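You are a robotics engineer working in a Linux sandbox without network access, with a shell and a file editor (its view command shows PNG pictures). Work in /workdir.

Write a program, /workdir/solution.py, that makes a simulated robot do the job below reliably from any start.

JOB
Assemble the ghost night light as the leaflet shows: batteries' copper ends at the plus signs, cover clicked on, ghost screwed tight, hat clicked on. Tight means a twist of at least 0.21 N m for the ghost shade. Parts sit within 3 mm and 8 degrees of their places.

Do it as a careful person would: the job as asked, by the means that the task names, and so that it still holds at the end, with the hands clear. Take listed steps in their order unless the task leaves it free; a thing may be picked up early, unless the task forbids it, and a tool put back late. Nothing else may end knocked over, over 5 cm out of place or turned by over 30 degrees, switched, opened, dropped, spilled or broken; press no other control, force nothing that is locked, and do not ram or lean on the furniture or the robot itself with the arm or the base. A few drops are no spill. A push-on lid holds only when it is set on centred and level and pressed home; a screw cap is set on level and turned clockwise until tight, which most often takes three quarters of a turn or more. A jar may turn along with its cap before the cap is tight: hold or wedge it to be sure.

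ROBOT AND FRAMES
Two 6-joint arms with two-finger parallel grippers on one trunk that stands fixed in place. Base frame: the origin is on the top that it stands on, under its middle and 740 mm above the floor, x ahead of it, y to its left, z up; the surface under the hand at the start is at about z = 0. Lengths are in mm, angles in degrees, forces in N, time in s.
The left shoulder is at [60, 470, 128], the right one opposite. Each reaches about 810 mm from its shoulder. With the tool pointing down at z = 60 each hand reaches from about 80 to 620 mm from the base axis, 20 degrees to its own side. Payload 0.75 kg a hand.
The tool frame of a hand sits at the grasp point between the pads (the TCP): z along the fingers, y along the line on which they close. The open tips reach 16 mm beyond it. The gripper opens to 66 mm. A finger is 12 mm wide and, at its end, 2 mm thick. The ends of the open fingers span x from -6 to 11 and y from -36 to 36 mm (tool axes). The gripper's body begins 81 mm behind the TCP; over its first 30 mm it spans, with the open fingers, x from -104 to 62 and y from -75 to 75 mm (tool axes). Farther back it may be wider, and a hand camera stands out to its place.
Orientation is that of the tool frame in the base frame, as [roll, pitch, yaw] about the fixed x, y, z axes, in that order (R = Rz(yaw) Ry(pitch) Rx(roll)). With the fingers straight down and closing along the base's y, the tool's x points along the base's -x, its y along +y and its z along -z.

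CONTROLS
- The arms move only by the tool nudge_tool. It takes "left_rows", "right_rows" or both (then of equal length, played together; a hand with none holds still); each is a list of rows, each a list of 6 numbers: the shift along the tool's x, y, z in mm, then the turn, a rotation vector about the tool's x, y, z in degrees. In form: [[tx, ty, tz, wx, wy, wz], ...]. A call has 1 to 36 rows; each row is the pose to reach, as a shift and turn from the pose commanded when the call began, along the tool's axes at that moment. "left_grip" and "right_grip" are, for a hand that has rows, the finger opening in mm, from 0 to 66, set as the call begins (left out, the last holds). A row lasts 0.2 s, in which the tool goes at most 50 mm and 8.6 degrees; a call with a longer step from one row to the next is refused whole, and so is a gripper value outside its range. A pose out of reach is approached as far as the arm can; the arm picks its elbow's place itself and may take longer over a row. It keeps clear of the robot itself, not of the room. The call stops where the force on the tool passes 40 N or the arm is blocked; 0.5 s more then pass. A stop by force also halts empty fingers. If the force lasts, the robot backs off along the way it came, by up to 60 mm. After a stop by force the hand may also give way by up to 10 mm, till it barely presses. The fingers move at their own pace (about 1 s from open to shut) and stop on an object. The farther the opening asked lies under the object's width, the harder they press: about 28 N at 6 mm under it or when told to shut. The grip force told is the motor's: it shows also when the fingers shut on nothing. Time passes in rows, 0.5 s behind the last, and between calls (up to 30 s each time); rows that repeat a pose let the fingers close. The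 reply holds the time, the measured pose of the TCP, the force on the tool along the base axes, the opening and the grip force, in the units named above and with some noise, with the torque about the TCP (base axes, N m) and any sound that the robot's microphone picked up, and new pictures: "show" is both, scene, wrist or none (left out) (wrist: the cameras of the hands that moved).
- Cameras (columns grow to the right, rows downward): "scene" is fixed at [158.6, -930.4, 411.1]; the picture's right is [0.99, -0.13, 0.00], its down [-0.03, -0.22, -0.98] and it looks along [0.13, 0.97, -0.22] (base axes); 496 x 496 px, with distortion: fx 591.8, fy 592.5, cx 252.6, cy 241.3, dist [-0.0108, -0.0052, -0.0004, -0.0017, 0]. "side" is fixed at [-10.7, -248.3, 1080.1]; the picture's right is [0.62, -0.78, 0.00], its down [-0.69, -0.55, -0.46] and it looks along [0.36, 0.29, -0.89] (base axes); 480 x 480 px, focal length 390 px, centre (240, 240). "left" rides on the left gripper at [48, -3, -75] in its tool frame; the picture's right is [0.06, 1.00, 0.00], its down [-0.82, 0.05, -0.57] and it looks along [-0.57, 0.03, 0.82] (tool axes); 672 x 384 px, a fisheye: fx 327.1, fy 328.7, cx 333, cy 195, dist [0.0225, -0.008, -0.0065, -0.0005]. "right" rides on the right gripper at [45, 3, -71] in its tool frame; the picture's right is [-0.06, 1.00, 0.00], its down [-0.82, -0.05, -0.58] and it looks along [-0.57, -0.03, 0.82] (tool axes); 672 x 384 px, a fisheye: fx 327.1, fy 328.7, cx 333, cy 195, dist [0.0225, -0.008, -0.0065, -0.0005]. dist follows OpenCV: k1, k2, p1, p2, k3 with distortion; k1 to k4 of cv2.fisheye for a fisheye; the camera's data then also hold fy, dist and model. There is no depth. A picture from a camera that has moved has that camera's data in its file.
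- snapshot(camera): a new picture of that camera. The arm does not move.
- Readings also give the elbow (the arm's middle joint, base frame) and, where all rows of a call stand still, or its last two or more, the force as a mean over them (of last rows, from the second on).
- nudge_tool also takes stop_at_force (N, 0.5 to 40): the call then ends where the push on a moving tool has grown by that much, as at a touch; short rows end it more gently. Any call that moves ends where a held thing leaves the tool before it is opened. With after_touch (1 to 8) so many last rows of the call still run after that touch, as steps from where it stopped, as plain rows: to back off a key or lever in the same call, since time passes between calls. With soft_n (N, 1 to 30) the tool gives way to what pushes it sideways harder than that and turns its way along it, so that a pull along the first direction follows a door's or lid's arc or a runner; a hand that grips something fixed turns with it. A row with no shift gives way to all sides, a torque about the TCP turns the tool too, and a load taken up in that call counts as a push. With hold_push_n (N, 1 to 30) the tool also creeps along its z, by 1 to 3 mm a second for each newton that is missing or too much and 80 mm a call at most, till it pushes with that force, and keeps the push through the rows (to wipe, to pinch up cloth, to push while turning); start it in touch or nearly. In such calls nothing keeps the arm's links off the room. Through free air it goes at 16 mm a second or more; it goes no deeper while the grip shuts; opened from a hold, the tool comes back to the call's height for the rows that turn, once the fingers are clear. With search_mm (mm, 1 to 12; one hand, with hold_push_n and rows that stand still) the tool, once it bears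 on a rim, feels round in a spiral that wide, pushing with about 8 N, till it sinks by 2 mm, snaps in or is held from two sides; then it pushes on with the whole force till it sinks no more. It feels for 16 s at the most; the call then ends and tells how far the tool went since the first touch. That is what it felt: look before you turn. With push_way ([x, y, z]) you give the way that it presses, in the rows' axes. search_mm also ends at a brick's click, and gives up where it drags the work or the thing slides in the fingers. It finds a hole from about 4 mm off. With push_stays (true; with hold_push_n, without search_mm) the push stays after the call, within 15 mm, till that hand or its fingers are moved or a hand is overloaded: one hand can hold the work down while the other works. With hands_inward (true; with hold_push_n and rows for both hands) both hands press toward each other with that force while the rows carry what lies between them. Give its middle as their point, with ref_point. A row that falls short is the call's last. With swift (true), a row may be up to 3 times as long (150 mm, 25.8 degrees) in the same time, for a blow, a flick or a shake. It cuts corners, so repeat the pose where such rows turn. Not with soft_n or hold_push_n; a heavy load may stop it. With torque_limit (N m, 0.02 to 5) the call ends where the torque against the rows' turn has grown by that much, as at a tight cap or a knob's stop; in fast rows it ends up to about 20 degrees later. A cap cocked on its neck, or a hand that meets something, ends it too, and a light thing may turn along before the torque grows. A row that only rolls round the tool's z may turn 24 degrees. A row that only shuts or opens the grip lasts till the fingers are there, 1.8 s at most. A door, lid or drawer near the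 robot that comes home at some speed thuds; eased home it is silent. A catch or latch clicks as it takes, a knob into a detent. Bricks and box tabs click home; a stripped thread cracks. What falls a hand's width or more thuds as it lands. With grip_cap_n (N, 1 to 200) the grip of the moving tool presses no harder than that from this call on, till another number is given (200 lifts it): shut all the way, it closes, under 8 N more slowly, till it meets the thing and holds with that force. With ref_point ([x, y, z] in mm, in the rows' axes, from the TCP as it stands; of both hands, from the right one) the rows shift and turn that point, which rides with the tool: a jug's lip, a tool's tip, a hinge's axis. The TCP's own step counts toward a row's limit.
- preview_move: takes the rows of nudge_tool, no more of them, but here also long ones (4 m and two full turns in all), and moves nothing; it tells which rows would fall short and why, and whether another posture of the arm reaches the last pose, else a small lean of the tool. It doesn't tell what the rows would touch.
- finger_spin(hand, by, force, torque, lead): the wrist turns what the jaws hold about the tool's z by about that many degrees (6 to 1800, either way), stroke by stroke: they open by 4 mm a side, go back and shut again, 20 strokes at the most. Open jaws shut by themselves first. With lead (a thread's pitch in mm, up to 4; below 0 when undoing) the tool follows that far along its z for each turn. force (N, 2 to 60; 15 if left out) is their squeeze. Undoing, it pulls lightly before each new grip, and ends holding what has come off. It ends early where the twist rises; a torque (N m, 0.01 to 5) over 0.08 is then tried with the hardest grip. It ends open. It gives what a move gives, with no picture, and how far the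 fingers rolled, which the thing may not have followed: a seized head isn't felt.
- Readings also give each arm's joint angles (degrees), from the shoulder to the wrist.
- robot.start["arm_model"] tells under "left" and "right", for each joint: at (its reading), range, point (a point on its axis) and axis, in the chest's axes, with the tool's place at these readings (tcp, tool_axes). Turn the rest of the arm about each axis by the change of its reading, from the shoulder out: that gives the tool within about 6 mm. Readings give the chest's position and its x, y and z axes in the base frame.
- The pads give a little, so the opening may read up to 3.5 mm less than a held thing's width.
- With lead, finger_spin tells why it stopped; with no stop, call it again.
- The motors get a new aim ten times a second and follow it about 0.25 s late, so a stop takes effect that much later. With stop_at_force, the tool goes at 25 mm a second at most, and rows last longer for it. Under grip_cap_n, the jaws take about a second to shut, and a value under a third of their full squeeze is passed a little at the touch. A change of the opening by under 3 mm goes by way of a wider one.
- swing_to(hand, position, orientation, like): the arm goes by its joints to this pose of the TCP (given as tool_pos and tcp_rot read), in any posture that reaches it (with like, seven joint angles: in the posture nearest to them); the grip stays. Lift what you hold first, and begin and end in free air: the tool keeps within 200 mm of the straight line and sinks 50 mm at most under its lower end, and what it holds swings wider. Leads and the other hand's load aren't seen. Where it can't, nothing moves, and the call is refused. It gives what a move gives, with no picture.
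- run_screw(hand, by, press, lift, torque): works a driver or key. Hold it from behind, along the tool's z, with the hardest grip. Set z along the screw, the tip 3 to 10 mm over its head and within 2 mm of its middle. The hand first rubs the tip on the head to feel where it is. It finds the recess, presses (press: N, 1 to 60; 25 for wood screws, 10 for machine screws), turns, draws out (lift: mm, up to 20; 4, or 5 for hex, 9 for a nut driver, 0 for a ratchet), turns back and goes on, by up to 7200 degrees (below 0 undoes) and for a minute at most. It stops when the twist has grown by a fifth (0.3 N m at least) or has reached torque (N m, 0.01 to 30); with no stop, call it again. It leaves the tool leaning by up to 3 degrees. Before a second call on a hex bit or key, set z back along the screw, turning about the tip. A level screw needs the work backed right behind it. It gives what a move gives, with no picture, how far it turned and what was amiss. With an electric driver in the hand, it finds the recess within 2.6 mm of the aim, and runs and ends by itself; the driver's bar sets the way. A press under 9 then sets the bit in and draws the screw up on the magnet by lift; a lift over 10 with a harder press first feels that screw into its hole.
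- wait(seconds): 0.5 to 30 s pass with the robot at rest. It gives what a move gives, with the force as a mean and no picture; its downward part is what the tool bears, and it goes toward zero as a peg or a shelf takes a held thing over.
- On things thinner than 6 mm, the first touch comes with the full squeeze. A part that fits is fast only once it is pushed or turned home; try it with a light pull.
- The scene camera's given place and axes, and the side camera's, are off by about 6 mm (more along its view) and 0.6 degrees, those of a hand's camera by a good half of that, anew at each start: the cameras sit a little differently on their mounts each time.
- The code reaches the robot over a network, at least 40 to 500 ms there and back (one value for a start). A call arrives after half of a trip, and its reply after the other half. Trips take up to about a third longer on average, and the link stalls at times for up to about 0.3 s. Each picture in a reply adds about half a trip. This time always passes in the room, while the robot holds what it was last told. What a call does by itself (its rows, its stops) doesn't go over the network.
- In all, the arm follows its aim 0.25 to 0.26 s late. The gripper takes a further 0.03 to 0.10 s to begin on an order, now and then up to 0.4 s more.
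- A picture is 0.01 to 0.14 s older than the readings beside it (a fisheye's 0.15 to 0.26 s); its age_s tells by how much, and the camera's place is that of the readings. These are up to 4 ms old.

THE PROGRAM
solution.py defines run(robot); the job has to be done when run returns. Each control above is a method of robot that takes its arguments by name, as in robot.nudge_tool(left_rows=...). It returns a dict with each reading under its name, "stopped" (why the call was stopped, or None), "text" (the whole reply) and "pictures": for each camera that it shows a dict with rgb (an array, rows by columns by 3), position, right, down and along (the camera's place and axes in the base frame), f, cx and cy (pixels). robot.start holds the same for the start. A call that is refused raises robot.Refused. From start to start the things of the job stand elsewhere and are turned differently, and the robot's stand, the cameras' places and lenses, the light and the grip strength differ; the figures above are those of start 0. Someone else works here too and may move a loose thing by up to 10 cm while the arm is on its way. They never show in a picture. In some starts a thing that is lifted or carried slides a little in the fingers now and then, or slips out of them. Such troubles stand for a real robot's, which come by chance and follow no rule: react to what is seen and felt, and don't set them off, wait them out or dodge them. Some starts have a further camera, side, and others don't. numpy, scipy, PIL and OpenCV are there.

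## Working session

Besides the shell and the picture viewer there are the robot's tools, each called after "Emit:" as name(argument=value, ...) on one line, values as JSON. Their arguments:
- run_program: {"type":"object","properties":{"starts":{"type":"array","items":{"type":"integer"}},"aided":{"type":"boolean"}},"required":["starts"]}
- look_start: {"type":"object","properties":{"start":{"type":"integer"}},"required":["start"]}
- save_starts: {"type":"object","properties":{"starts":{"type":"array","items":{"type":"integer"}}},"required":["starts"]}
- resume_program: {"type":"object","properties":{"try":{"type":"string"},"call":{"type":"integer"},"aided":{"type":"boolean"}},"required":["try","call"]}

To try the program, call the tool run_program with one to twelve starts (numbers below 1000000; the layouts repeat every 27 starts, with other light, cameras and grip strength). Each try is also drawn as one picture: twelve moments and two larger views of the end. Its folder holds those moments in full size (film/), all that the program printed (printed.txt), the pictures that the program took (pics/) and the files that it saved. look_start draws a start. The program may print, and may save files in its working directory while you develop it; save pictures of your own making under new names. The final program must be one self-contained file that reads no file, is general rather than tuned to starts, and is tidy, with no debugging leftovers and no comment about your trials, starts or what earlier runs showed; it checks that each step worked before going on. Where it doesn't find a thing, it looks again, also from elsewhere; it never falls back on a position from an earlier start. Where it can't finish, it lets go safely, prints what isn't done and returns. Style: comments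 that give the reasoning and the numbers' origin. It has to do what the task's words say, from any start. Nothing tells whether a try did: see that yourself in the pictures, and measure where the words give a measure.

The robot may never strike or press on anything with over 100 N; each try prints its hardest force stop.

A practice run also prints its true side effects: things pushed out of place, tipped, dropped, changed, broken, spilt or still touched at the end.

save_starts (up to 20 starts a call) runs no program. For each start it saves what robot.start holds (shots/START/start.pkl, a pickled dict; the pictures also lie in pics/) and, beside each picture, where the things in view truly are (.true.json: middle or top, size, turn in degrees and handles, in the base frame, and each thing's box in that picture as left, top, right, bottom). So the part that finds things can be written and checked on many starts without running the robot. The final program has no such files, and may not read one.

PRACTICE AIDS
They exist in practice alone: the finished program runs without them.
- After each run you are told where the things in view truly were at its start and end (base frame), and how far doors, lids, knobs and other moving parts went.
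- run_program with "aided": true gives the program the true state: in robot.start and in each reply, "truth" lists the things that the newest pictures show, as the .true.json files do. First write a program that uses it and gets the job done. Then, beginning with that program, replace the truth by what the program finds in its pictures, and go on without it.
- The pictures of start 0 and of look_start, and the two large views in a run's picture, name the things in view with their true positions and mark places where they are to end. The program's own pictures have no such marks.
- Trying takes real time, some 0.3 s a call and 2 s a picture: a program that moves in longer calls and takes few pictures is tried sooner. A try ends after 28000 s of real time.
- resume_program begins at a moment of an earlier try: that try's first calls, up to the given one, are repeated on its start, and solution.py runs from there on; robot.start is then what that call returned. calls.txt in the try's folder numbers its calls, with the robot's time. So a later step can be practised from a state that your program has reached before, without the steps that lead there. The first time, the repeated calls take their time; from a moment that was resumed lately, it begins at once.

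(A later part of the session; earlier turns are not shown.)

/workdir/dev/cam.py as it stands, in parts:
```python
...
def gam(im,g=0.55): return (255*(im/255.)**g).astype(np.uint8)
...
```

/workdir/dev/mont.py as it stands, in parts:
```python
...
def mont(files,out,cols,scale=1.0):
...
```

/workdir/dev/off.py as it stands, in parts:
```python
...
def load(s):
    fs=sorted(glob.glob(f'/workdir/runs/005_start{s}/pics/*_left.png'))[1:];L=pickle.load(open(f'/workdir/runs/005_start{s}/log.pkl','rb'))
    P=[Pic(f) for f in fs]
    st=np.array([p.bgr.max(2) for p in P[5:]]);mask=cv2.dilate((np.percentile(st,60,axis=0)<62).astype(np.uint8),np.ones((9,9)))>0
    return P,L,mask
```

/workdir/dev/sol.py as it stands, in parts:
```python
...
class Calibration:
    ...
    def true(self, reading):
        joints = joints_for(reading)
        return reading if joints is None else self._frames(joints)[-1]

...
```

```bash
cd /workdir && cat src/30_picture.py src/40_kin.py src/50_hand.py
```

```text
# ------------------------------------------------------------------ pictures

class Fit:
    """A shape's pose in the camera's axes. `weight` is the inverse covariance of a step
    in the shape's own axes, `match` the share of its outline in sight that lies on an
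    edge, `seen` the share in sight."""

    def __init__(self, pose, weight, match, seen):
        self.pose, self.weight, self.match, self.seen = pose, weight, match, seen


class Picture:
    """One picture of a hand's fisheye camera."""

    def __init__(self, data):
        self.focal = np.array([data["f"], data.get("fy", data["f"])])
        self.centre = np.array([data["cx"], data["cy"]]) + 0.4
        self.bend = np.asarray(data["dist"], float)
        self.rgb = cv2.GaussianBlur(np.asarray(data["rgb"], np.float32), (0, 0), 0.6)
        # The added grey keeps the grain in deep shade from passing for edges.
        self.log = np.log(self.rgb + 20)
        self.height, self.width = self.log.shape[:2]
        rows, columns = np.indices((self.height, self.width))
        # The lens leaves the corners black from about 1.1 focal lengths out.
        self.hidden = np.hypot(columns - self.centre[0], rows - self.centre[1]) > 1.08 * self.focal[0]
        self.pose = None
        self._slopes, self._masks = {}, {}

    def _stretch(self, angle):
        return np.polyval(np.r_[self.bend[::-1], 1], angle ** 2)

    def pixels(self, points):
        off_axis = np.hypot(points[..., 0], points[..., 1]) + 1e-9
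        angle = np.minimum(np.arctan2(off_axis, points[..., 2]), 1.45)
        return points[..., :2] * (angle * self._stretch(angle) / off_axis)[..., None] * self.focal + self.centre

    def rays(self, pixels):
        flat = (np.asarray(pixels, float) - self.centre) / self.focal
        angle = radius = norm(flat, axis=-1, keepdims=True) + 1e-12
        for _ in range(5):
            angle = radius / self._stretch(angle)
        return np.concatenate([flat * np.sin(angle) / radius, np.cos(angle)], -1)

    def ground(self, pixels, height):
        """Where the rays of these pixels meet the level at that height."""
        rays = self.rays(pixels) @ self.pose[:3, :3].T
        return self.pose[:3, 3] + rays * (height - self.pose[2, 3]) / np.minimum(rays[..., 2:], -1e-3)

    def pixels_of(self, places):
        return self.pixels(carry(inv(self.pose), places))

    def value_at(self, image, pixels):
        column, row = np.moveaxis(np.rint(pixels).astype(int), -1, 0)
        return image[row.clip(0, self.height - 1), column.clip(0, self.width - 1)]

    def in_sight(self, pixels):
        inside = ((pixels > 2) & (pixels < (self.width - 3, self.height - 3))).all(-1)
        return inside & ~self.value_at(self.hidden, pixels)

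    def paint(self, shape, pose):
        """For each pixel the number of the shape's colour there, else -1."""
        canvas = np.full((self.height, self.width), -1, np.int16)
        for layer, rim in shape.rims(inv(pose)[:3, 3])[0]:
            # Straight sides are curved in a fisheye, so they are drawn in pieces.
            pieces = np.linspace(rim, np.roll(rim, -1, 0), 8, endpoint=False, axis=1).reshape(-1, 3)
            cv2.fillPoly(canvas, [np.rint(self.pixels(carry(pose, pieces))).astype(np.int32)],
                         COLOURS.index(layer.colour))
        return canvas

    def hide(self, shape, pose, margin=4):
        covered = (self.paint(shape, pose) >= 0).astype(np.uint8)
        self.hidden = self.hidden | (cv2.dilate(covered, np.ones((2 * margin + 1,) * 2, np.uint8)) > 0)

    def mask(self, colour):
        """Pixels that may be of that colour. The bounds lie between the parts' hues and
        those of the blue mat, the wood and the grey table, with room for a colour cast."""
        if not self._masks:
            red, green, blue = np.moveaxis(cv2.GaussianBlur(self.rgb, (0, 0), 0.7) + 4, -1, 0)
            light = np.percentile(green[~self.hidden], 75)
            self._masks = {
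                "green": (green > 1.3 * red) & (green > 1.15 * blue),
                "orange": (red > 1.45 * green) & (green > 1.1 * blue),
                "wood": (red > 1.12 * green) & (red > 1.55 * blue),
                "purple": (blue > 1.25 * green) & (red > 1.05 * green),
                "dark": (green < 0.55 * light) & (red < 1.6 * green) & (green < 1.3 * red) & (blue < 1.4 * green),
                "white": (green > 0.22 * light) & (red > 0.93 * green) & (red < 1.25 * green)
                & (blue > 0.8 * green) & (blue < 1.15 * green),
            }
        return self._masks.get(colour)

    def blobs(self, colour, least=6):
        """Middles and areas, in pixels, of the patches of a colour."""
        _, _, stats, middles = cv2.connectedComponentsWithStats((self.mask(colour) & ~self.hidden).astype(np.uint8))
        return [(middle, area) for middle, area in zip(middles[1:], stats[1:, cv2.CC_STAT_AREA]) if area >= least]

    def colour_match(self, shape, pose):
        """The least share, over the shape's colours, of pixels that have the colour they should."""
        canvas = self.paint(shape, pose)
        shares = []
        for colour in {layer.colour for layer in shape.layers}:
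            area = cv2.erode((canvas == COLOURS.index(colour)).astype(np.uint8), np.ones((3, 3), np.uint8)) > 0
            area &= ~self.hidden
            if area.sum() >= 8 and self.mask(colour) is not None:
                shares.append(self.mask(colour)[area].mean())
        return min(shares, default=0.0)

    def _trace(self, shape, pose):
        points, ways, colours = shape.outline(inv(pose)[:3, 3])
        pixels = self.pixels(carry(pose, points))
        along = unit(self.pixels(carry(pose, points + 0.1 * ways)) - pixels)
        return points, pixels, np.c_[along[:, 1], -along[:, 0]], colours

    def _slope(self, colour):
        if colour not in self._slopes:
            mix = cv2.GaussianBlur(self.log @ np.float32(CONTRASTS[COLOURS[colour]]), (0, 0), 1.2)
            # Taking off a wider blur leaves sharp edges and drops soft shadows.
            mix -= 0.8 * cv2.GaussianBlur(mix, (0, 0), 5)
            slope = (cv2.Sobel(mix, -1, 1, 0) + 1j * cv2.Sobel(mix, -1, 0, 1)) / 8
            slope[self.hidden] = slope[[0, -1]] = slope[:, [0, -1]] = 0
            self._slopes[colour] = slope
        return self._slopes[colour]

    def slide(self, shape, pose, reach):
        """Slide the outline over the picture by up to `reach` pixels. Gives the best
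        score (0 to 1) and the pose that goes with it."""
        _, pixels, inward, colours = self._trace(shape, pose)
        span = np.arange(-(reach // 2), reach // 2 + 1) * 2
        offsets = np.stack(np.meshgrid(span, span), -1).reshape(-1, 2)
        score = np.zeros(len(offsets))
        for colour in set(colours):
            mine = colours == colour
            slope = self.value_at(self._slope(colour), pixels[mine, None] + offsets)
            slope = slope * (inward[mine] @ (1, -1j)).astype(np.complex64)[:, None]
            across, full = (abs(slope.real), 0.012) if colour == EITHER_WAY else (slope.real, 0.035)
            score += np.clip((across - 1.5 * abs(slope.imag)) / full, 0, 1).sum(0)
        # Of equal scores, the nearest wins.
        best = np.argmax(score * (1 - 0.001 * norm(offsets, axis=1)))
        middle = carry(pose, shape.middle)
        ray = self.rays(self.pixels(middle) + offsets[best])
        return score[best] / max(len(pixels), 1), shift(ray * norm(middle) - middle) @ pose

    def _edges(self, pixels, inward, colours, reach):
        """For each outline point, how far inward its edge lies and whether there is one."""
        steps = np.arange(-reach - 1.5, reach + 1.6, 0.5)
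        profile = 0
        for aside in (-1.3, 0, 1.3):
            at = pixels[:, None] + steps[:, None] * inward[:, None] + aside * (inward[:, ::-1] * (-1, 1))[:, None]
            profile += cv2.remap(self.log, at.astype(np.float32), None, cv2.INTER_CUBIC,
                                 borderMode=cv2.BORDER_REPLICATE) / 3
        rise, steps = profile[:, 4:] - profile[:, :-4], steps[2:-2]
        strength = np.einsum("nsc,nc->ns", rise, np.array(list(CONTRASTS.values()))[colours])
        either = colours == EITHER_WAY
        strength[either] = norm(rise[either], axis=2)
        before, here, after = strength[:, :-2], strength[:, 1:-1], strength[:, 2:]
        peaks = np.where((here >= before) & (here > after) & (here > 0.05), here, 0)
        best = np.arange(len(pixels)), np.argmax(peaks * np.exp(-(steps[1:-1] / reach) ** 2), 1)
        between = (before - after)[best] / (2 * (before - 2 * here + after)[best] - 1e-9)
        return steps[1:-1][best[1]] + 0.5 * between.clip(-1, 1), peaks[best] > 0

    def fit(self, shape, expected, spread, start=None, reaches=(6, 4, 3, 2, 2)):
        """Pull the shape's outline onto the picture's edges. The pose is known beforehand
        as `expected`, to within the step `spread` along the shape's own axes."""
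        pose = expected if start is None else start
        prior = np.diag(1 / np.square(np.asarray(spread, float)))
        for reach in reaches:
            points, pixels, inward, colours = self._trace(shape, pose)
            visible = self.in_sight(pixels)
            if visible.sum() < 8:
                return Fit(pose, np.zeros((6, 6)), 0.0, 0.0)
            distance, found = self._edges(pixels, inward, colours, reach)
            edges = pixels + distance[:, None] * inward
            points, inward, edges = (column[found & visible] for column in (points, inward, edges))
            for _ in range(4):
                pixels = self.pixels(carry(pose, points))
                miss = ((edges - pixels) * inward).sum(1)
                by_shift = np.stack([((self.pixels(carry(pose, points + 0.01 * axis)) - pixels) * inward).sum(1)
                                     for axis in (X, Y, Z)], 1) / 0.01
                rates = np.c_[by_shift, np.cross(points, by_shift) * DEG]
                # Cauchy weights; an edge counts as good to 0.7 px, as neighbours err alike.
                trust = 2 / (1 + (miss / (reach / 4)) ** 2)
                weight = rates.T @ (rates * trust[:, None])
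                pull = rates.T @ (trust * miss) - prior @ to_step(inv(expected) @ pose)
                pose = pose @ from_step(np.linalg.solve(weight + prior, pull))
        return Fit(pose, weight, (abs(miss) < 1.2).sum() / visible.sum(), visible.mean())


# ---------------------------------------------------------------- kinematics
# The links' lengths and the shoulder joint's zero are those of robot.start["arm_model"].

UPPER_ARM, FOREARM, HAND, SHOULDER_ZERO = 306.0, 300.0, 200.0, 11.23
SHOULDER = np.array([60.0, 470.0, 128.0])
JOINT_LOW = np.array([-175, -104, 2, -175, -105, -175])
JOINT_HIGH = np.array([175, 70, 178, 175, 126, 175])


def tool_pose(place, heading, lean=0.0):
    """Fingers down at a place, the camera looking toward `heading`; a lean above 0
    points the fingers that way too."""
    return shift(place) @ turn(Z * heading) @ turn(Y * (180 - lean))


def joints_for(pose):
    """The left arm's six angles for a pose of its tool, or None out of reach."""
    wrist = carry(pose, -HAND * Z) - SHOULDER
    reach = norm(wrist)
    if not 100 < reach < UPPER_ARM + FOREARM:
        return None
    upper = np.arccos(wrist[2] / reach) - np.arccos((UPPER_ARM**2 + reach**2 - FOREARM**2) / (2 * UPPER_ARM * reach))
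    elbow = np.arccos((reach**2 - UPPER_ARM**2 - FOREARM**2) / (2 * UPPER_ARM * FOREARM))
    rest = inv(turn(Z * bearing(wrist)) @ turn(Y * (upper + elbow) / DEG)) @ pose
    return np.array([-bearing(wrist), upper / DEG - SHOULDER_ZERO, elbow / DEG + SHOULDER_ZERO,
                     -bearing(rest[:, 2]), tilt_of(rest), -bearing(rest[2, :2] * (-1, 1))])


def reachable(pose):
    """Within the joints' ranges, and clear of the stretched elbow and the straight
    wrist, where the arm steers badly."""
    joints = joints_for(pose)
    return (joints is not None and (joints > JOINT_LOW + 7).all() and (joints < JOINT_HIGH - 7).all()
            and joints[2] > 34 and joints[4] > 15 and abs(joints[3]) < 80)


class Calibration:
    """Where the tool truly is for a reading. Each link of the chain may be a little off
    (joint zeros, the foot's place and tilt, lengths); every sight of the night light's
    base, which stays where it is, tells more about by how much."""

    # Index of the step's entry (0-2 shifts, 3-5 turns), nominal value, joint, its sign, spread.
    CHAIN = [(0, SHOULDER[0], 0, 0, 3.0), (1, SHOULDER[1], 0, 0, 3.0), (2, SHOULDER[2], 0, 0, 3.0),
             (3, 0, 0, 0, 0.4), (4, 0, 0, 0, 0.4), (5, 0, 0, -1, 0.7),
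             (4, SHOULDER_ZERO, 1, 1, 0.6), (2, UPPER_ARM, 0, 0, 1.5),
             (4, -SHOULDER_ZERO, 2, 1, 0.6), (2, FOREARM, 0, 0, 1.5),
             (5, 0, 3, -1, 2.5), (4, 0, 4, 1, 2.5), (5, 0, 5, -1, 2.5), (2, HAND, 0, 0, 1.0),
             (0, 0, 0, 0, 0.6), (1, 0, 0, 0, 0.6), (3, 0, 0, 0, 0.2), (4, 0, 0, 0, 0.2)]
    SPREAD = np.array([link[4] for link in CHAIN] + [50, 50, 20])
    # What such a chain leaves unexplained, in mm and degrees.
    LEFT_OVER = np.diag(np.square([0.5, 0.5, 0.5, 0.15, 0.15, 0.15]))

    def __init__(self):
        self.errors = np.zeros(len(self.SPREAD))
        self.sights = []
        self.first_base = None

    @property
    def base(self):
        x, y, yaw = self.errors[-3:]
        return self.first_base @ shift(x, y, 0) @ turn(Z * yaw)

    def _frames(self, joints):
        frames = [np.eye(4)]
        for (entry, value, joint, sign, _), error in zip(self.CHAIN, self.errors):
            frames.append(frames[-1] @ from_step(np.eye(6)[entry] * (value + sign * joints[joint] + error)))
        return frames[1:]

    def true(self, reading):
        joints = joints_for(reading)
        return reading if joints is None else self._frames(joints)[-1]

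    def reading(self, true):
        guess = true
        for _ in range(3):
            guess = guess @ inv(self.true(guess)) @ true
        return guess

    def learn(self, reading, base_in_tool, weight):
        joints = joints_for(reading)
        if joints is None:
            return
        if self.first_base is None:
            self.first_base = level(self.true(reading) @ base_in_tool, 0)
        self.sights.append((joints, base_in_tool, inv(inv(weight + 1e-6 * np.eye(6)) + self.LEFT_OVER)))
        for _ in range(3 if len(self.sights) < 8 else 1):
            normal = np.diag(self.SPREAD ** -2.0)
            pull = -normal @ self.errors
            to_base = inv(self.base)
            for joints, seen, weight in self.sights:
                frames = to_base @ np.array(self._frames(joints))
                miss = to_step(frames[-1] @ seen)
                rates = np.zeros((6, len(self.errors)))
                for i, (frame, (entry, *_)) in enumerate(zip(frames, self.CHAIN)):
                    axis = frame[:3, entry % 3]
                    rates[:, i] = np.r_[axis, 0, 0, 0] if entry < 3 else np.r_[np.cross(frame[:3, 3], axis) * DEG, axis]
                rates[(0, 1, 5), (-3, -2, -1)] = -1
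                # Once there are enough sights, one that disagrees with the rest counts less.
                if len(self.sights) > 4:
                    weight = weight / np.sqrt(1 + miss @ weight @ miss / 20)
                normal += rates.T @ weight @ rates
                pull -= rates.T @ weight @ miss
            self.errors += np.linalg.solve(normal, pull)


def level(pose, height):
    """The upright pose at that height with the same place and yaw."""
    return shift(pose[:2, 3], height) @ turn(Z * bearing(pose[:, 0]))


# ------------------------------------------------------------------ the hand

TIP = 16.0
PAD_X = 2.0
WIDE_OPEN = 66.0


def read_pose(reply, side):
    pose = shift(reply[side + "_tool_pos"])
    pose[:3, :3] = Rotation.from_euler("xyz", reply[side + "_tcp_rot"], degrees=True).as_matrix()
    return pose


def camera_pose(data):
    pose = shift(data["position"])
    pose[:3, :3] = Rotation.from_matrix(np.c_[data["right"], data["down"], data["along"]]).as_matrix()
    return pose


def between(start, end, pace, roll=None):
    """Poses from start to end, `pace` mm and 7.5 degrees apart at most (a row may turn 8.6).
    `roll` is roughly how far the tool turns about its z, which may be the long way round."""
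    relative = inv(start) @ end
    spin = np.arctan2(relative[1, 0] - relative[0, 1], relative[0, 0] + relative[1, 1]) / DEG
    if roll is not None:
        spin = roll + wrapped(spin - roll)
    swing = to_step(relative @ turn(Z * -spin))
    count = int(max(norm(swing[:3]) / pace, np.hypot(norm(swing[3:]), spin) / 7.5)) + 1
    return [start @ from_step(swing * part) @ turn(Z * spin * part) for part in np.arange(1, count + 1) / count]


class Hand:
    """The left hand with its camera. Its methods take true poses. Rows count from the
    pose last commanded, which no reply tells, so it is kept here as `aim`."""

    def __init__(self, robot):
        self.robot = robot
        self.calibration = Calibration()
        self.take(robot.start)
        self.aim = self.reading
        self.given_mount = inv(self.reading) @ camera_pose(robot.start["pictures"]["left"])
        self.mount = self.given_mount

    def take(self, reply):
        self.reply = reply
        self.reading = read_pose(reply, "left")
        self.opening = reply["left_grip_width"]
        return reply

    @property
    def pose(self):
        return self.calibration.true(self.reading)

    def look(self, fingers_hidden=True):
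        data = self.robot.snapshot(camera="left")["pictures"]["left"]
        self.reading = camera_pose(data) @ inv(self.given_mount)
        picture = Picture(data)
        picture.reading, picture.pose = self.reading, self.pose @ self.mount
        for shape in finger_shapes(self.opening) if fingers_hidden else ():
            picture.hide(shape, inv(self.mount))
        return picture

    def send(self, aims, grip=None, **options):
        """Command these poses, a row each. False if the robot stopped on the way."""
        if grip is not None:
            options["left_grip"] = float(np.clip(grip, 0, WIDE_OPEN))
        for first in range(0, len(aims), 36):
            part = aims[first:first + 36]
            rows = [to_step(inv(self.aim) @ aim).tolist() for aim in part]
            if self.take(self.robot.nudge_tool(left_rows=rows, **options))["stopped"]:
                self.aim = self.reading
                return False
            self.aim = part[-1]
            options.pop("left_grip", None)
        return True

    def travel(self, *poses, pace=35.0, **options):
        """Pass through poses. Two rows at rest at the end let the arm catch up."""
        aims = [self.aim]
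        for pose in poses:
            goal = self.calibration.reading(pose)
            ends = joints_for(aims[-1]), joints_for(goal)
            roll = None if any(end is None for end in ends) else (ends[1] - ends[0]) @ (1, 0, 0, -0.5, 0, -1)
            aims += between(aims[-1], goal, pace, roll)
        return self.send(aims[1:] + aims[-1:] * 2, **options)

    def nudge(self, step, pace=8.0, **options):
        """Move the aim by a step along the base's axes, so that the joints' lag carries over."""
        aims = between(self.aim, moved(self.aim, np.asarray(step, float)), pace)
        return self.send(aims + aims[-1:], **options)

    def settle(self, goal, point=np.zeros(3), within=0.5, height_within=1.5, tries=7):
        """Work off the lag of the soft joints till a point of the tool is where goal has it."""
        for _ in range(tries):
            miss = gap(goal @ shift(point), self.pose @ shift(point))
            if norm(miss[:2]) < within and abs(miss[2]) < height_within and norm(miss[3:]) < 1.5 * within:
                return True
            if not self.nudge(gap(goal, self.pose)):
                break
        return False

    def grip(self, opening, **options):
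        """Set the fingers. The aim goes to where the hand is, else the joints would creep on."""
        self.send([self.reading] * 5, grip=opening, **options)
        return self.opening
```

```bash
cd /workdir && cat dev/trace.py dev/x4.py dev/t.py dev/mont.py dev/build.sh py
```

```text
# ---- dev tracing
import pickle as _pk
np.set_printoptions(precision=1,suppress=True,linewidth=200)
_LOG=open('log.txt','w');_PICS=[]
def log(*a): print(*a,file=_LOG,flush=True)
class Spy:
    def __init__(s,robot): s.r=robot;s.start=robot.start;s.Refused=robot.Refused;s.n=0
    def __getattr__(s,name):
        def f(**k):
            r=getattr(s.r,name)(**k);s.n+=1
            if name=='snapshot': return r
            o={a:b for a,b in k.items() if not a.endswith('rows')}
            extra={a:b for a,b in r.items() if a not in s.start and a not in('left_mean force','right_mean force') and 'joints allow' not in a}
            if 'left_tool_pos' in r:
                log('  #%d t%.0f'%(s.n,r['time']),name[:5],np.array(k['left_rows'][-1]) if 'left_rows' in k else '',o or '','@',r['left_tool_pos'],'F',np.round(r['left_ft_force']).astype(int),'Mz',r['left_moment'][2],'g',r['left_grip_width'],r['left_gripper_force'],r['stopped'] or '',extra or '')
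            return r
        return f
_look=Hand.look
def _l(s,*a,**k):
    p=_look(s,*a,**k);p.index=len(_PICS);_PICS.append(dict(call=s.robot.n,reading=p.reading,pose=p.pose,mount=s.mount,opening=s.opening,fits=[]));return p
Hand.look=_l
_fit=Picture.fit
def _f(s,shape,expected,spread,*a,**k):
    F=_fit(s,shape,expected,spread,*a,**k)
    name=next((n for n,v in globals().items() if v is shape),'FINGERS' if isinstance(shape,FingerEdges) else 'base')
    if hasattr(s,'index'):_PICS[s.index]['fits'].append((name,expected,F.pose,F.match,F.seen))
    return F
Picture.fit=_f
def dump(): _pk.dump(_PICS,open('pics.pkl','wb'))
def truth(H,name): return [t for t in H.reply['truth'] if t['name']==name]
def tpose(t,z): return shift(t['centre'][:2],z)@turn(Z*t['yaw'])
def tr(H,name): log('TRUTH',[(t['centre'],t['yaw'],t['tilt'],t['foot_top_z']) for t in truth(H,name)])
S=base_shape((-1,-1))
def see_base(H,p,base,S=S,reach=12):
    sc,T=p.slide(S,inv(p.pose)@base,reach);F=p.fit(S,T,[10,10,10,3,3,3],T,(8,6,4,3,2,2))
    if F.match>.7:H.calibration.learn(p.reading,H.mount@F.pose,F.weight)
    log('base',p.index,gap(p.pose@F.pose,base),round(F.match,2),round(F.seen,2));p.pose=H.pose@H.mount
    F=p.fit(S,inv(p.pose)@H.calibration.base,[2,2,1,.2,.2,1],F.pose,(3,2))
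    return p.pose@F.pose
def see(H,shape,T0,spread,reach=20):
    p=H.look();sc,T=p.slide(shape,inv(p.pose)@T0,reach);F=p.fit(shape,inv(p.pose)@T0,spread,T,(8,6,4,3,2,2));log('see',p.index,gap(p.pose@F.pose,T0),round(F.match,2),round(F.seen,2))
    return p.pose@F.pose,p
def prep(robot):
    H=Hand(robot);b=truth(H,'night light base')[0];base=shift(b['centre'][:2],0)
    for i,(hd,ln,d) in enumerate(((0,-20,(0,0,170)),(-90,-20,(0,0,150)),(-160,-10,(10,10,140)),(40,0,(-25,-25,140)))):
        H.travel(tool_pose(base[:3,3]+d,hd,ln))
        if i==0:
            p=H.look(False);F=FingerEdges(H.opening);sc,T=p.slide(F,inv(H.mount),40);f=p.fit(F,inv(H.mount),[4,4,4,.2,.2,.2],T,(20,14,10,6,4,2,2));H.mount=inv(f.pose);log('mount',f.match,gap(H.mount,H.given_mount))
        see_base(H,H.look(),base,reach=40);base=H.calibration.base
    return H
def pick(H,shape,T,hd,z,opening,spread,up=30):
    G=lambda T:tool_pose((*T[:2,3],z),hd(T))@shift(-PAD_X,0,0)
    H.travel(raised(H.pose,140-H.pose[2,3]),raised(G(T),140-z),raised(G(T),up+30),grip=opening)
    T,p=see(H,shape,T,spread,50)
    H.settle(raised(G(T),up),within=1,height_within=5)
    T,p=see(H,shape,T,spread)
    H.settle(raised(G(T),10),within=.7,height_within=3);H.settle(G(T),within=.8,height_within=1)
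    T,p=see(H,shape,T,spread,6)
    H.grip(0);held=inv(H.pose)@T;log('held',to_step(turn(Y*180)@held))
    H.travel(raised(H.pose,60),pace=15)
    T,p=see(H,shape,H.pose@held,[2,2,2,4,4,4],10);held=inv(H.pose)@T;log('held',to_step(turn(Y*180)@held))
    return held
def hover(H,shape,held,local,up,S=S,high=130):
    goal=H.calibration.base@local@inv(held)
    H.travel(raised(H.pose,high-H.pose[2,3]),raised(goal,high-goal[2,3]),raised(goal,up[0]))
    for u in up[1:]:
        T,p=see(H,shape,H.pose@held,[1,1,1,2,2,2],6);held=inv(H.pose)@T;log('held',to_step(turn(Y*180)@held))
        p.hide(shape,inv(H.mount)@held);base=see_base(H,p,H.calibration.base,S);goal=base@local@inv(held)
        log('settle',H.settle(raised(goal,u),held[:3,3],height_within=3),gap(H.pose@held,goal@held))
    return goal,held
def batteries(H):
    for t,x in zip(truth(H,'green battery'),(-15,15)):
        held=pick(H,BATTERY,tpose(t,7.2),lambda T:wrapped(bearing(T[:,0])+45,180)-45,18.5,34,[8,8,1.5,.01,1,10])
        goal,held=hover(H,BATTERY,held,shift(x,0,14)@turn(Z*-90),(50,28,20));tr(H,'green battery')
        for k in range(10):
            e=gap(goal,H.pose);e[2]=-4
            H.nudge(e);log('down',gap(H.pose,goal));tr(H,'green battery')
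            if H.reply['left_ft_force'][2]>24:break
        H.look();H.grip(22);H.look();H.travel(raised(H.pose,60),pace=10);H.look();tr(H,'green battery')
def main(robot):
    H=prep(robot);batteries(H)
def run(robot):
    try: main(Spy(robot))
    finally: dump()
import json,glob,pickle,sys,time
from sol import *
import sol
from mont import mont
from cam import gam,crop
np.set_printoptions(precision=2,suppress=True,linewidth=170)
def rd(r,side='left'):
    T=shift(r[side+'_tool_pos']);T[:3,:3]=Rotation.from_euler('xyz',r[side+'_tcp_rot'],degrees=True).as_matrix();return T
def loadpic(f):
    d=json.load(open(f[:-4]+'.json'));bgr=cv2.imread(f);d['rgb']=bgr[...,::-1];p=Picture(d);p.bgr=bgr;p.file=f;p.data=d
    p.given=shift(d['position']);p.given[:3,:3]=Rotation.from_matrix(np.array([d['right'],d['down'],d['along']]).T).as_matrix();return p
def overlay(p,items,k=2,g=.6,hid=False,box=None):
    im=gam(p.bgr,g)
    if hid: im[p.hidden]=im[p.hidden]*[1,.7,.7]
    im=cv2.resize(im,None,fx=k,fy=k,interpolation=cv2.INTER_CUBIC)
    for sh,T in items:
        _,px,n,c=p._trace(sh,T);v=p.in_sight(px);d,ok=p._edges(px,n,c,2)
        for u,a,b in zip(px,v,ok&(abs(d)<1.2)):
            cv2.circle(im,tuple(int(z) for z in np.round(((u+.5)*k-.5)*8)),10,((0,255,0) if b else (0,0,255)) if a else (255,128,0),-1,cv2.LINE_AA,3)
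    if box: im=im[int(box[1]*k):int(box[3]*k),int(box[0]*k):int(box[2]*k)]
    return im
def mountfit(p,M0,w):
    F=FingerEdges(w);sc,T=p.slide(F,inv(M0),40)
    return p.fit(F,inv(M0),[4,4,4,.2,.2,.2],T,(20,14,10,6,4,2,2))
import sys,cv2,numpy as np
def mont(files,out,cols,scale=1.0):
    ims=[cv2.imread(f) if isinstance(f,str) else f for f in files]
    ims=[i for i in ims if i is not None]
    h=max(i.shape[0] for i in ims);w=max(i.shape[1] for i in ims)
    rows=(len(ims)+cols-1)//cols
    M=np.zeros((rows*h,cols*w,3),np.uint8)
    for k,i in enumerate(ims):
        M[k//cols*h:k//cols*h+i.shape[0],k%cols*w:k%cols*w+i.shape[1]]=i
    if scale!=1: M=cv2.resize(M,None,fx=scale,fy=scale,interpolation=cv2.INTER_CUBIC if scale>1 else cv2.INTER_AREA)
    cv2.imwrite(out,M)
if __name__=='__main__':
    mont(sys.argv[4:],sys.argv[1],int(sys.argv[2]),float(sys.argv[3]))
#!/bin/sh
cd /workdir; cat src/[0-8]*.py > dev/sol.py; cat dev/sol.py "$@" > solution.py
#!/bin/sh
cd /workdir; OMP_NUM_THREADS=1 OPENBLAS_NUM_THREADS=1 PYTHONPATH=/workdir/dev:/workdir:$PYTHONPATH exec python3 -W ignore "$@"
```

```bash
cd /workdir && tail -60 runs/007_start3/log.txt | cut -c1-220; ls runs/004_start0/pics | head -80 | tr '\n' ' '; ./py -c "
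import json
d=json.load(open('shots/0/pics/000_side.true.json')) if __import__('os').path.exists('shots/0/pics/000_side.true.json') else None
print(d)"; ls shots/0 shots/0/pics
```

```text
  #56 t67 nudge [-0.5 -1.   1.6  0.1  0.4  0.4]  @ [187.5, 234.4, 28.3] F [ 2 -2  8] Mz 0.02 g 34.2 0.1  
  #57 t68 nudge [-0.9 -0.5  0.6  0.2 -0.1 -0.1]  @ [186.1, 233.6, 27.1] F [ 2 -3  6] Mz -0.03 g 34.2 0.0  
  #58 t69 nudge [0.3 0.6 9.4 0.1 0.3 0. ]  @ [186.6, 234.6, 17.6] F [-1  1  6] Mz 0.0 g 34.2 0.0  
see 16 [-0.2  0.3  0.8 -0.1  0.1  0.7] 0.73 1.0
  #60 t70 nudge [-0.2  1.2 -2.6 -0.5  0.5 -0. ] {'left_grip': 0.0} @ [187.4, 234.9, 17.7] F [-1  6  1] Mz 0.02 g 13.0 23.9  
held [ -0.7  -0.5 -12.3   0.1  -1.    0.8]
  #61 t72 nudge [  3.    1.4 -60.3  -0.4   0.5  -0.1]  @ [187.4, 239.4, 68.7] F [  1   0 -12] Mz 0.0 g 13.0 24.1  
see 17 [-0.4  1.2  1.7  3.2  5.9 -0.4] 0.92 0.68
held [ -2.6  -0.  -10.7  -6.6  -0.6   0.2]
  #63 t76 nudge [ 25.5 193.3   4.4  -6.1   1.1 -24.3]  @ [377.3, 179.2, 78.4] F [ 2 -3  7] Mz 0.05 g 13.0 23.7  
see 18 [-0.6 -0.1  0.4  1.2 -0.1 -1.1] 0.9 0.65
held [ -3.    0.3 -10.3  -6.5   0.5  -1.1]
base 18 [-0.2  0.3 -0.3  0.3 -1.5 -0.3] 0.96 0.48
  #65 t77 nudge [ 0.9 -5.8 26.1  0.3 -0.9 -1.6]  @ [374.1, 180.4, 53.5] F [ 3 -3  7] Mz -0.03 g 13.0 24.1  
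settle True [ 0.4  0.3 29.7  0.1 -0.2 -0. ]
see 19 [-0.9 -0.5  0.3 -0.  -0.  -0. ] 0.82 0.65
held [ -3.1   0.3 -10.1  -6.5   0.3  -1.1]
base 19 [-0.3 -0.   0.   0.2 -0.8 -0.1] 0.96 0.45
  #67 t79 nudge [ 0.1 -0.6  9.9  0.2  0.  -0.1]  @ [374.5, 180.1, 42.7] F [ 2 -4  6] Mz 0.01 g 13.0 23.7  
  #68 t80 nudge [-0.  -0.7 -1.1  0.1  0.1 -0. ]  @ [374.0, 180.7, 41.8] F [0 0 2] Mz -0.07 g 13.0 24.0  
  #69 t81 nudge [-0.6 -0.1 -1.9 -0.1  0.   0. ]  @ [373.3, 181.4, 41.4] F [0 0 2] Mz -0.06 g 13.0 24.0  
  #70 t82 nudge [-1.3  0.6 -2.2 -0.3 -0.3  0.1]  @ [373.1, 181.7, 41.3] F [0 2 2] Mz 0.04 g 13.0 24.0  
  #71 t83 nudge [-1.6  0.9 -2.3 -0.3 -0.4  0.1]  @ [372.4, 180.9, 41.2] F [-3  2 -1] Mz 0.03 g 13.0 23.8  
  #72 t84 nudge [-0.9  1.6 -2.3 -0.5 -0.2  0.2]  @ [373.0, 180.9, 41.4] F [ 0  0 -2] Mz 0.1 g 13.0 24.0  
  #73 t84 nudge [-0.9  1.  -2.2 -0.3 -0.2  0.1]  @ [373.5, 181.0, 41.7] F [-5  7 -4] Mz 0.03 g 13.0 24.2  
settle False [-0.3  1.  18.   0.3  0.1 -0.1]
TRUTH [([345.0, 184.0, 16.0], -90.0, 10, [8.0, 24.0]), ([374.0, 183.0, 32.0], -89.0, 11, [23.0, 40.0])]
  #74 t85 nudge [-0.9 -0.3  4.  -0.1 -0.3 -0.1]  @ [374.7, 177.8, 42.2] F [ 4 -3  2] Mz 0.05 g 13.0 24.0  
down [ 1.  -2.3 18.5 -0.2 -0.8 -0.1]
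TRUTH [([345.0, 184.0, 16.0], -90.0, 10, [8.0, 25.0]), ([375.0, 180.0, 32.0], -89.0, 12, [23.0, 41.0])]
  #75 t86 nudge [ 2.3 -1.4  3.8  0.8  0.2 -0. ]  @ [374.7, 177.6, 41.9] F [-2  2  0] Mz -0.02 g 13.0 24.0  
down [ 1.  -2.5 18.2 -0.6 -0.4 -0.2]
TRUTH [([345.0, 184.0, 16.0], -90.0, 10, [8.0, 25.0]), ([375.0, 180.0, 32.0], -89.0, 11, [23.0, 41.0])]
  #76 t87 nudge [ 2.5 -1.4  3.8  0.4  0.6 -0.1]  @ [375.2, 178.2, 41.7] F [0 0 4] Mz -0.01 g 13.0 23.8  
down [ 1.5 -1.9 18.  -0.6 -0.3 -0.2]
TRUTH [([345.0, 184.0, 16.0], -90.0, 10, [8.0, 25.0]), ([376.0, 180.0, 32.0], -89.0, 11, [22.0, 41.0])]
  #77 t88 nudge [ 1.9 -1.9  3.8  0.3  0.6 -0.1]  @ [374.3, 180.9, 37.9] F [ 3 -3  5] Mz 0.01 g 13.0 23.7  
down [ 0.6  0.8 14.2  0.1 -0.1  0.3]
TRUTH [([345.0, 184.0, 16.0], -90.0, 10, [8.0, 25.0]), ([375.0, 183.0, 28.0], -89.0, 11, [19.0, 37.0])]
  #78 t89 nudge [-0.9 -1.   3.9  0.1 -0.1  0.3]  @ [373.9, 181.2, 35.2] F [ 2 -1  6] Mz 0.05 g 13.0 23.9  
down [ 0.2  1.1 11.5  0.3  0.1  0.2]
TRUTH [([345.0, 184.0, 16.0], -90.0, 10, [8.0, 25.0]), ([374.0, 183.0, 25.0], -89.0, 11, [16.0, 34.0])]
  #79 t90 nudge [-1.2 -0.6  3.9 -0.1 -0.3  0.1]  @ [374.5, 180.2, 31.9] F [ 3 -2  8] Mz 0.05 g 13.0 24.0  
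down [ 0.8  0.1  8.2 -0.2 -0.1 -0.2]
TRUTH [([346.0, 183.0, 16.0], -90.0, 10, [8.0, 25.0]), ([375.0, 182.0, 22.0], -89.0, 11, [13.0, 31.0])]
  #80 t91 nudge [-0.1 -1.2  3.9  0.1  0.2 -0.2]  @ [374.9, 180.3, 30.7] F [ 2  0 11] Mz 0.04 g 13.0 23.7  
down [ 1.2  0.3  7.  -0.2 -0.3 -0.2]
TRUTH [([346.0, 183.0, 16.0], -90.0, 10, [8.0, 25.0]), ([375.0, 182.0, 21.0], -89.0, 11, [12.0, 30.0])]
  #81 t92 nudge [-0.3 -1.6  3.8  0.3  0.2 -0.2]  @ [374.9, 180.3, 27.3] F [ 2  1 10] Mz 0.01 g 13.0 24.5  {'heard': 'snap'}
down [ 1.2  0.3  3.6 -0.1 -0.3  0.2]
TRUTH [([346.0, 183.0, 16.0], -90.0, 10, [8.0, 25.0]), ([375.0, 182.0, 17.0], -89.0, 11, [8.0, 26.0])]
  #82 t93 nudge [-0.3 -1.6  3.8  0.3  0.1  0.2]  @ [375.0, 180.2, 25.6] F [-2  4 14] Mz 0.06 g 13.0 23.8  
down [ 1.3  0.2  1.9 -0.1 -0.4  0.1]
TRUTH [([346.0, 183.0, 16.0], -90.0, 10, [8.0, 24.0]), ([376.0, 182.0, 16.0], -89.0, 12, [7.0, 24.0])]
  #83 t94 nudge [-0.2 -1.7  3.8  0.4  0.1  0.1]  @ [375.0, 180.1, 25.5] F [ 3 -1 20] Mz 0.05 g 13.0 23.9  
down [ 1.3  0.1  1.8 -0.2 -0.4 -0. ]
TRUTH [([346.0, 182.0, 16.0], -90.0, 10, [8.0, 24.0]), ([376.0, 182.0, 16.0], -89.0, 12, [7.0, 24.0])]
  #85 t96 nudge [ -0.    9.3 -14.9  -2.1  -0.6  -0.1] {'left_grip': 22.0} @ [374.3, 181.7, 22.4] F [0 0 0] Mz 0.05 g 22.1 0.1  
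  #87 t98 nudge [  2.2   7.  -56.5   0.2   0.8  -0. ]  @ [372.3, 185.1, 67.4] F [-1  2 -9] Mz -0.04 g 22.1 0.1  
TRUTH [([345.0, 183.0, 16.0], -90.0, 10, [8.0, 25.0]), ([375.0, 183.0, 16.0], -88.0, 12, [7.0, 25.0])]
000_left.json 000_left.png 000_right.json 000_right.png 000_scene.json 000_scene.png 000_side.json 000_side.png 001_left.json 001_left.png 002_left.json 002_left.png 003_left.json 003_left.png 005_left.json 005_left.png 006_left.json 006_left.png 007_left.json 007_left.png 009_left.json 009_left.png 010_left.json 010_left.png 013_left.json 013_left.png 015_left.json 015_left.png 017_left.json 017_left.png 020_left.json 020_left.png 022_left.json 022_left.png 024_left.json 024_left.png 025_left.json 025_left.png {'time_s': 0.0, 'things': [{'name': 'green battery', 'centre': [469.0, 272.0, 7.0], 'size': [50.0, 14.0, 15.0], 'yaw': 41.0, 'tilt': 0, 'foot_top_z': [0.0, 15.0], 'box': [203, 194, 208, 209]}, {'name': 'green battery', 'centre': [185.0, 245.0, 7.0], 'size': [50.0, 14.0, 15.0], 'yaw': -142.0, 'tilt': 0, 'foot_top_z': [0.0, 15.0], 'box': [147, 260, 154, 276]}, {'name': 'bulb cover', 'centre': [315.0, 408.0, 11.0], 'size': [88.0, 88.0, 22.0], 'yaw': 116.0, 'tilt': 0, 'foot_top_z': [0.0, 22.0], 'box': [126, 197, 159, 225]}, {'name': 'ghost shade', 'centre': [331.0, 64.0, 48.0], 'size': [61.0, 61.0, 96.0], 'yaw': -1.0, 'tilt': 0, 'foot_top_z': [0.0, 96.0], 'box': [218, 251, 239, 278]}, {'name': 'witch hat', 'centre': [188.0, 18.0, 23.0], 'size': [52.0, 52.0, 46.0], 'yaw': -145.0, 'tilt': 0, 'foot_top_z': [0.0, 46.0], 'box': [200, 305, 218, 323]}, {'name': 'eyeball stopper', 'centre': [211.0, -309.0, 25.0], 'size': [23.0, 23.0, 39.0], 'yaw': -90.0, 'tilt': 0, 'foot_top_z': [5.0, 44.0], 'box': [307, 376, 316, 386]}, {'name': 'potion stand', 'centre': [316.0,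 -247.0, 10.0], 'size': [228.0, 66.0, 20.0], 'yaw': -90.0, 'tilt': 0, 'foot_top_z': [0.0, 20.0], 'box': [274, 304, 354, 370]}, {'name': 'leaflet', 'centre': [595.0, -247.0, 133.0], 'size': [420.0, 193.0, 265.0], 'yaw': -90.0, 'tilt': 0, 'foot_top_z': [0.0, 265.0], 'box': [288, 164, 480, 332]}, {'name': 'pumpkin stopper', 'centre': [211.0, -265.0, 26.0], 'size': [25.0, 25.0, 42.0], 'yaw': -90.0, 'tilt': 0, 'foot_top_z': [5.0, 47.0], 'box': [292, 365, 302, 375]}, {'name': 'night light base', 'centre': [311.0, 233.0, 15.0], 'size': [88.0, 88.0, 30.0], 'yaw': -90.0, 'tilt': 0, 'foot_top_z': [0.0, 30.0], 'box': [162, 222, 201, 259]}, {'name': 'leaflet', 'centre': [619.0, 257.0, 133.0], 'size': [420.0, 193.0, 265.0], 'yaw': -89.0, 'tilt': 0, 'foot_top_z': [0.0, 265.0], 'box': [173, 77, 311, 227]}, {'name': 'oval potion bottle', 'centre': [211.0, -162.0, 35.0], 'size': [38.0, 25.0, 70.0], 'yaw': -110.0, 'tilt': 0, 'foot_top_z': [0.0, 70.0], 'box': [259, 337, 272, 354]}, {'name': 'round potion bottle', 'centre': [366.0, -82.0, 35.0], 'size': [32.0, 32.0, 70.0], 'yaw': -70.0, 'tilt': 0, 'foot_top_z': [0.0, 70.0], 'box': [269, 276, 281, 294]}]}
shots/0:
pics
start.pkl

shots/0/pics:
000_left.json
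000_left.png
000_left.true.json
000_right.json
000_right.png
000_right.true.json
000_scene.json
000_scene.png
000_scene.true.json
000_side.json
000_side.png
000_side.true.json
```

View /workdir/start0/pics/000_side.png

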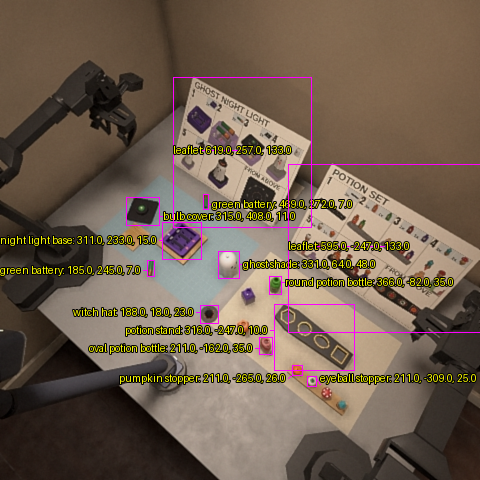

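```bash
cd /workdir && ./py dev/mont.py pics/m.png 3 0.75 runs/004_start0/pics/0{01,02,03,05,06,07,09,10,13,15,17,20,22,24,25}_left.png
```

```text
(no output)
```

View /workdir/pics/m.png

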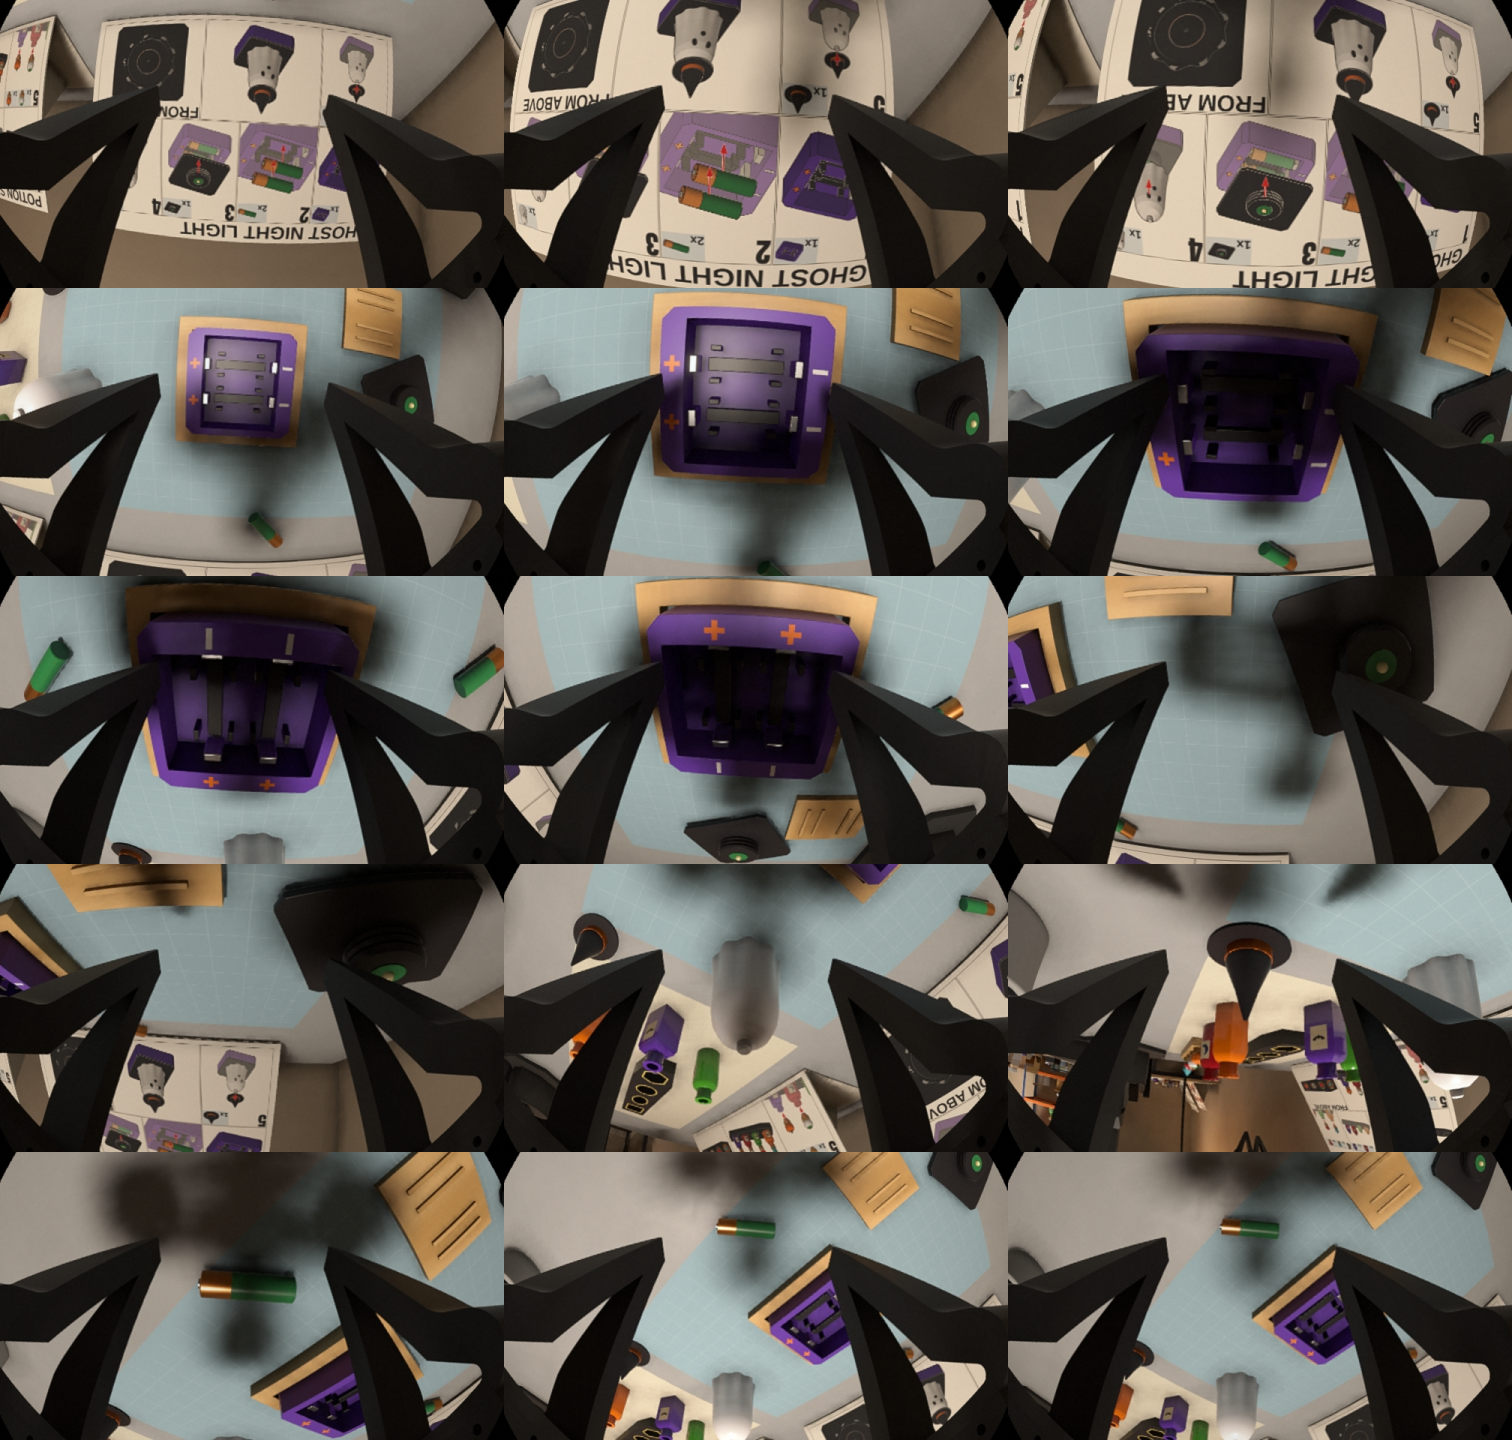

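```bash
cd /workdir && ./py -c "
import cv2,numpy as np
from mont import mont
from cam import gam
a=[cv2.resize(gam(cv2.imread('runs/004_start0/pics/00%d_left.png'%i),.6)[::-1,::-1],None,fx=2,fy=2,interpolation=cv2.INTER_CUBIC) for i in (2,3)]
mont(a,'pics/m.png',1)"
```

```text
(no output)
```

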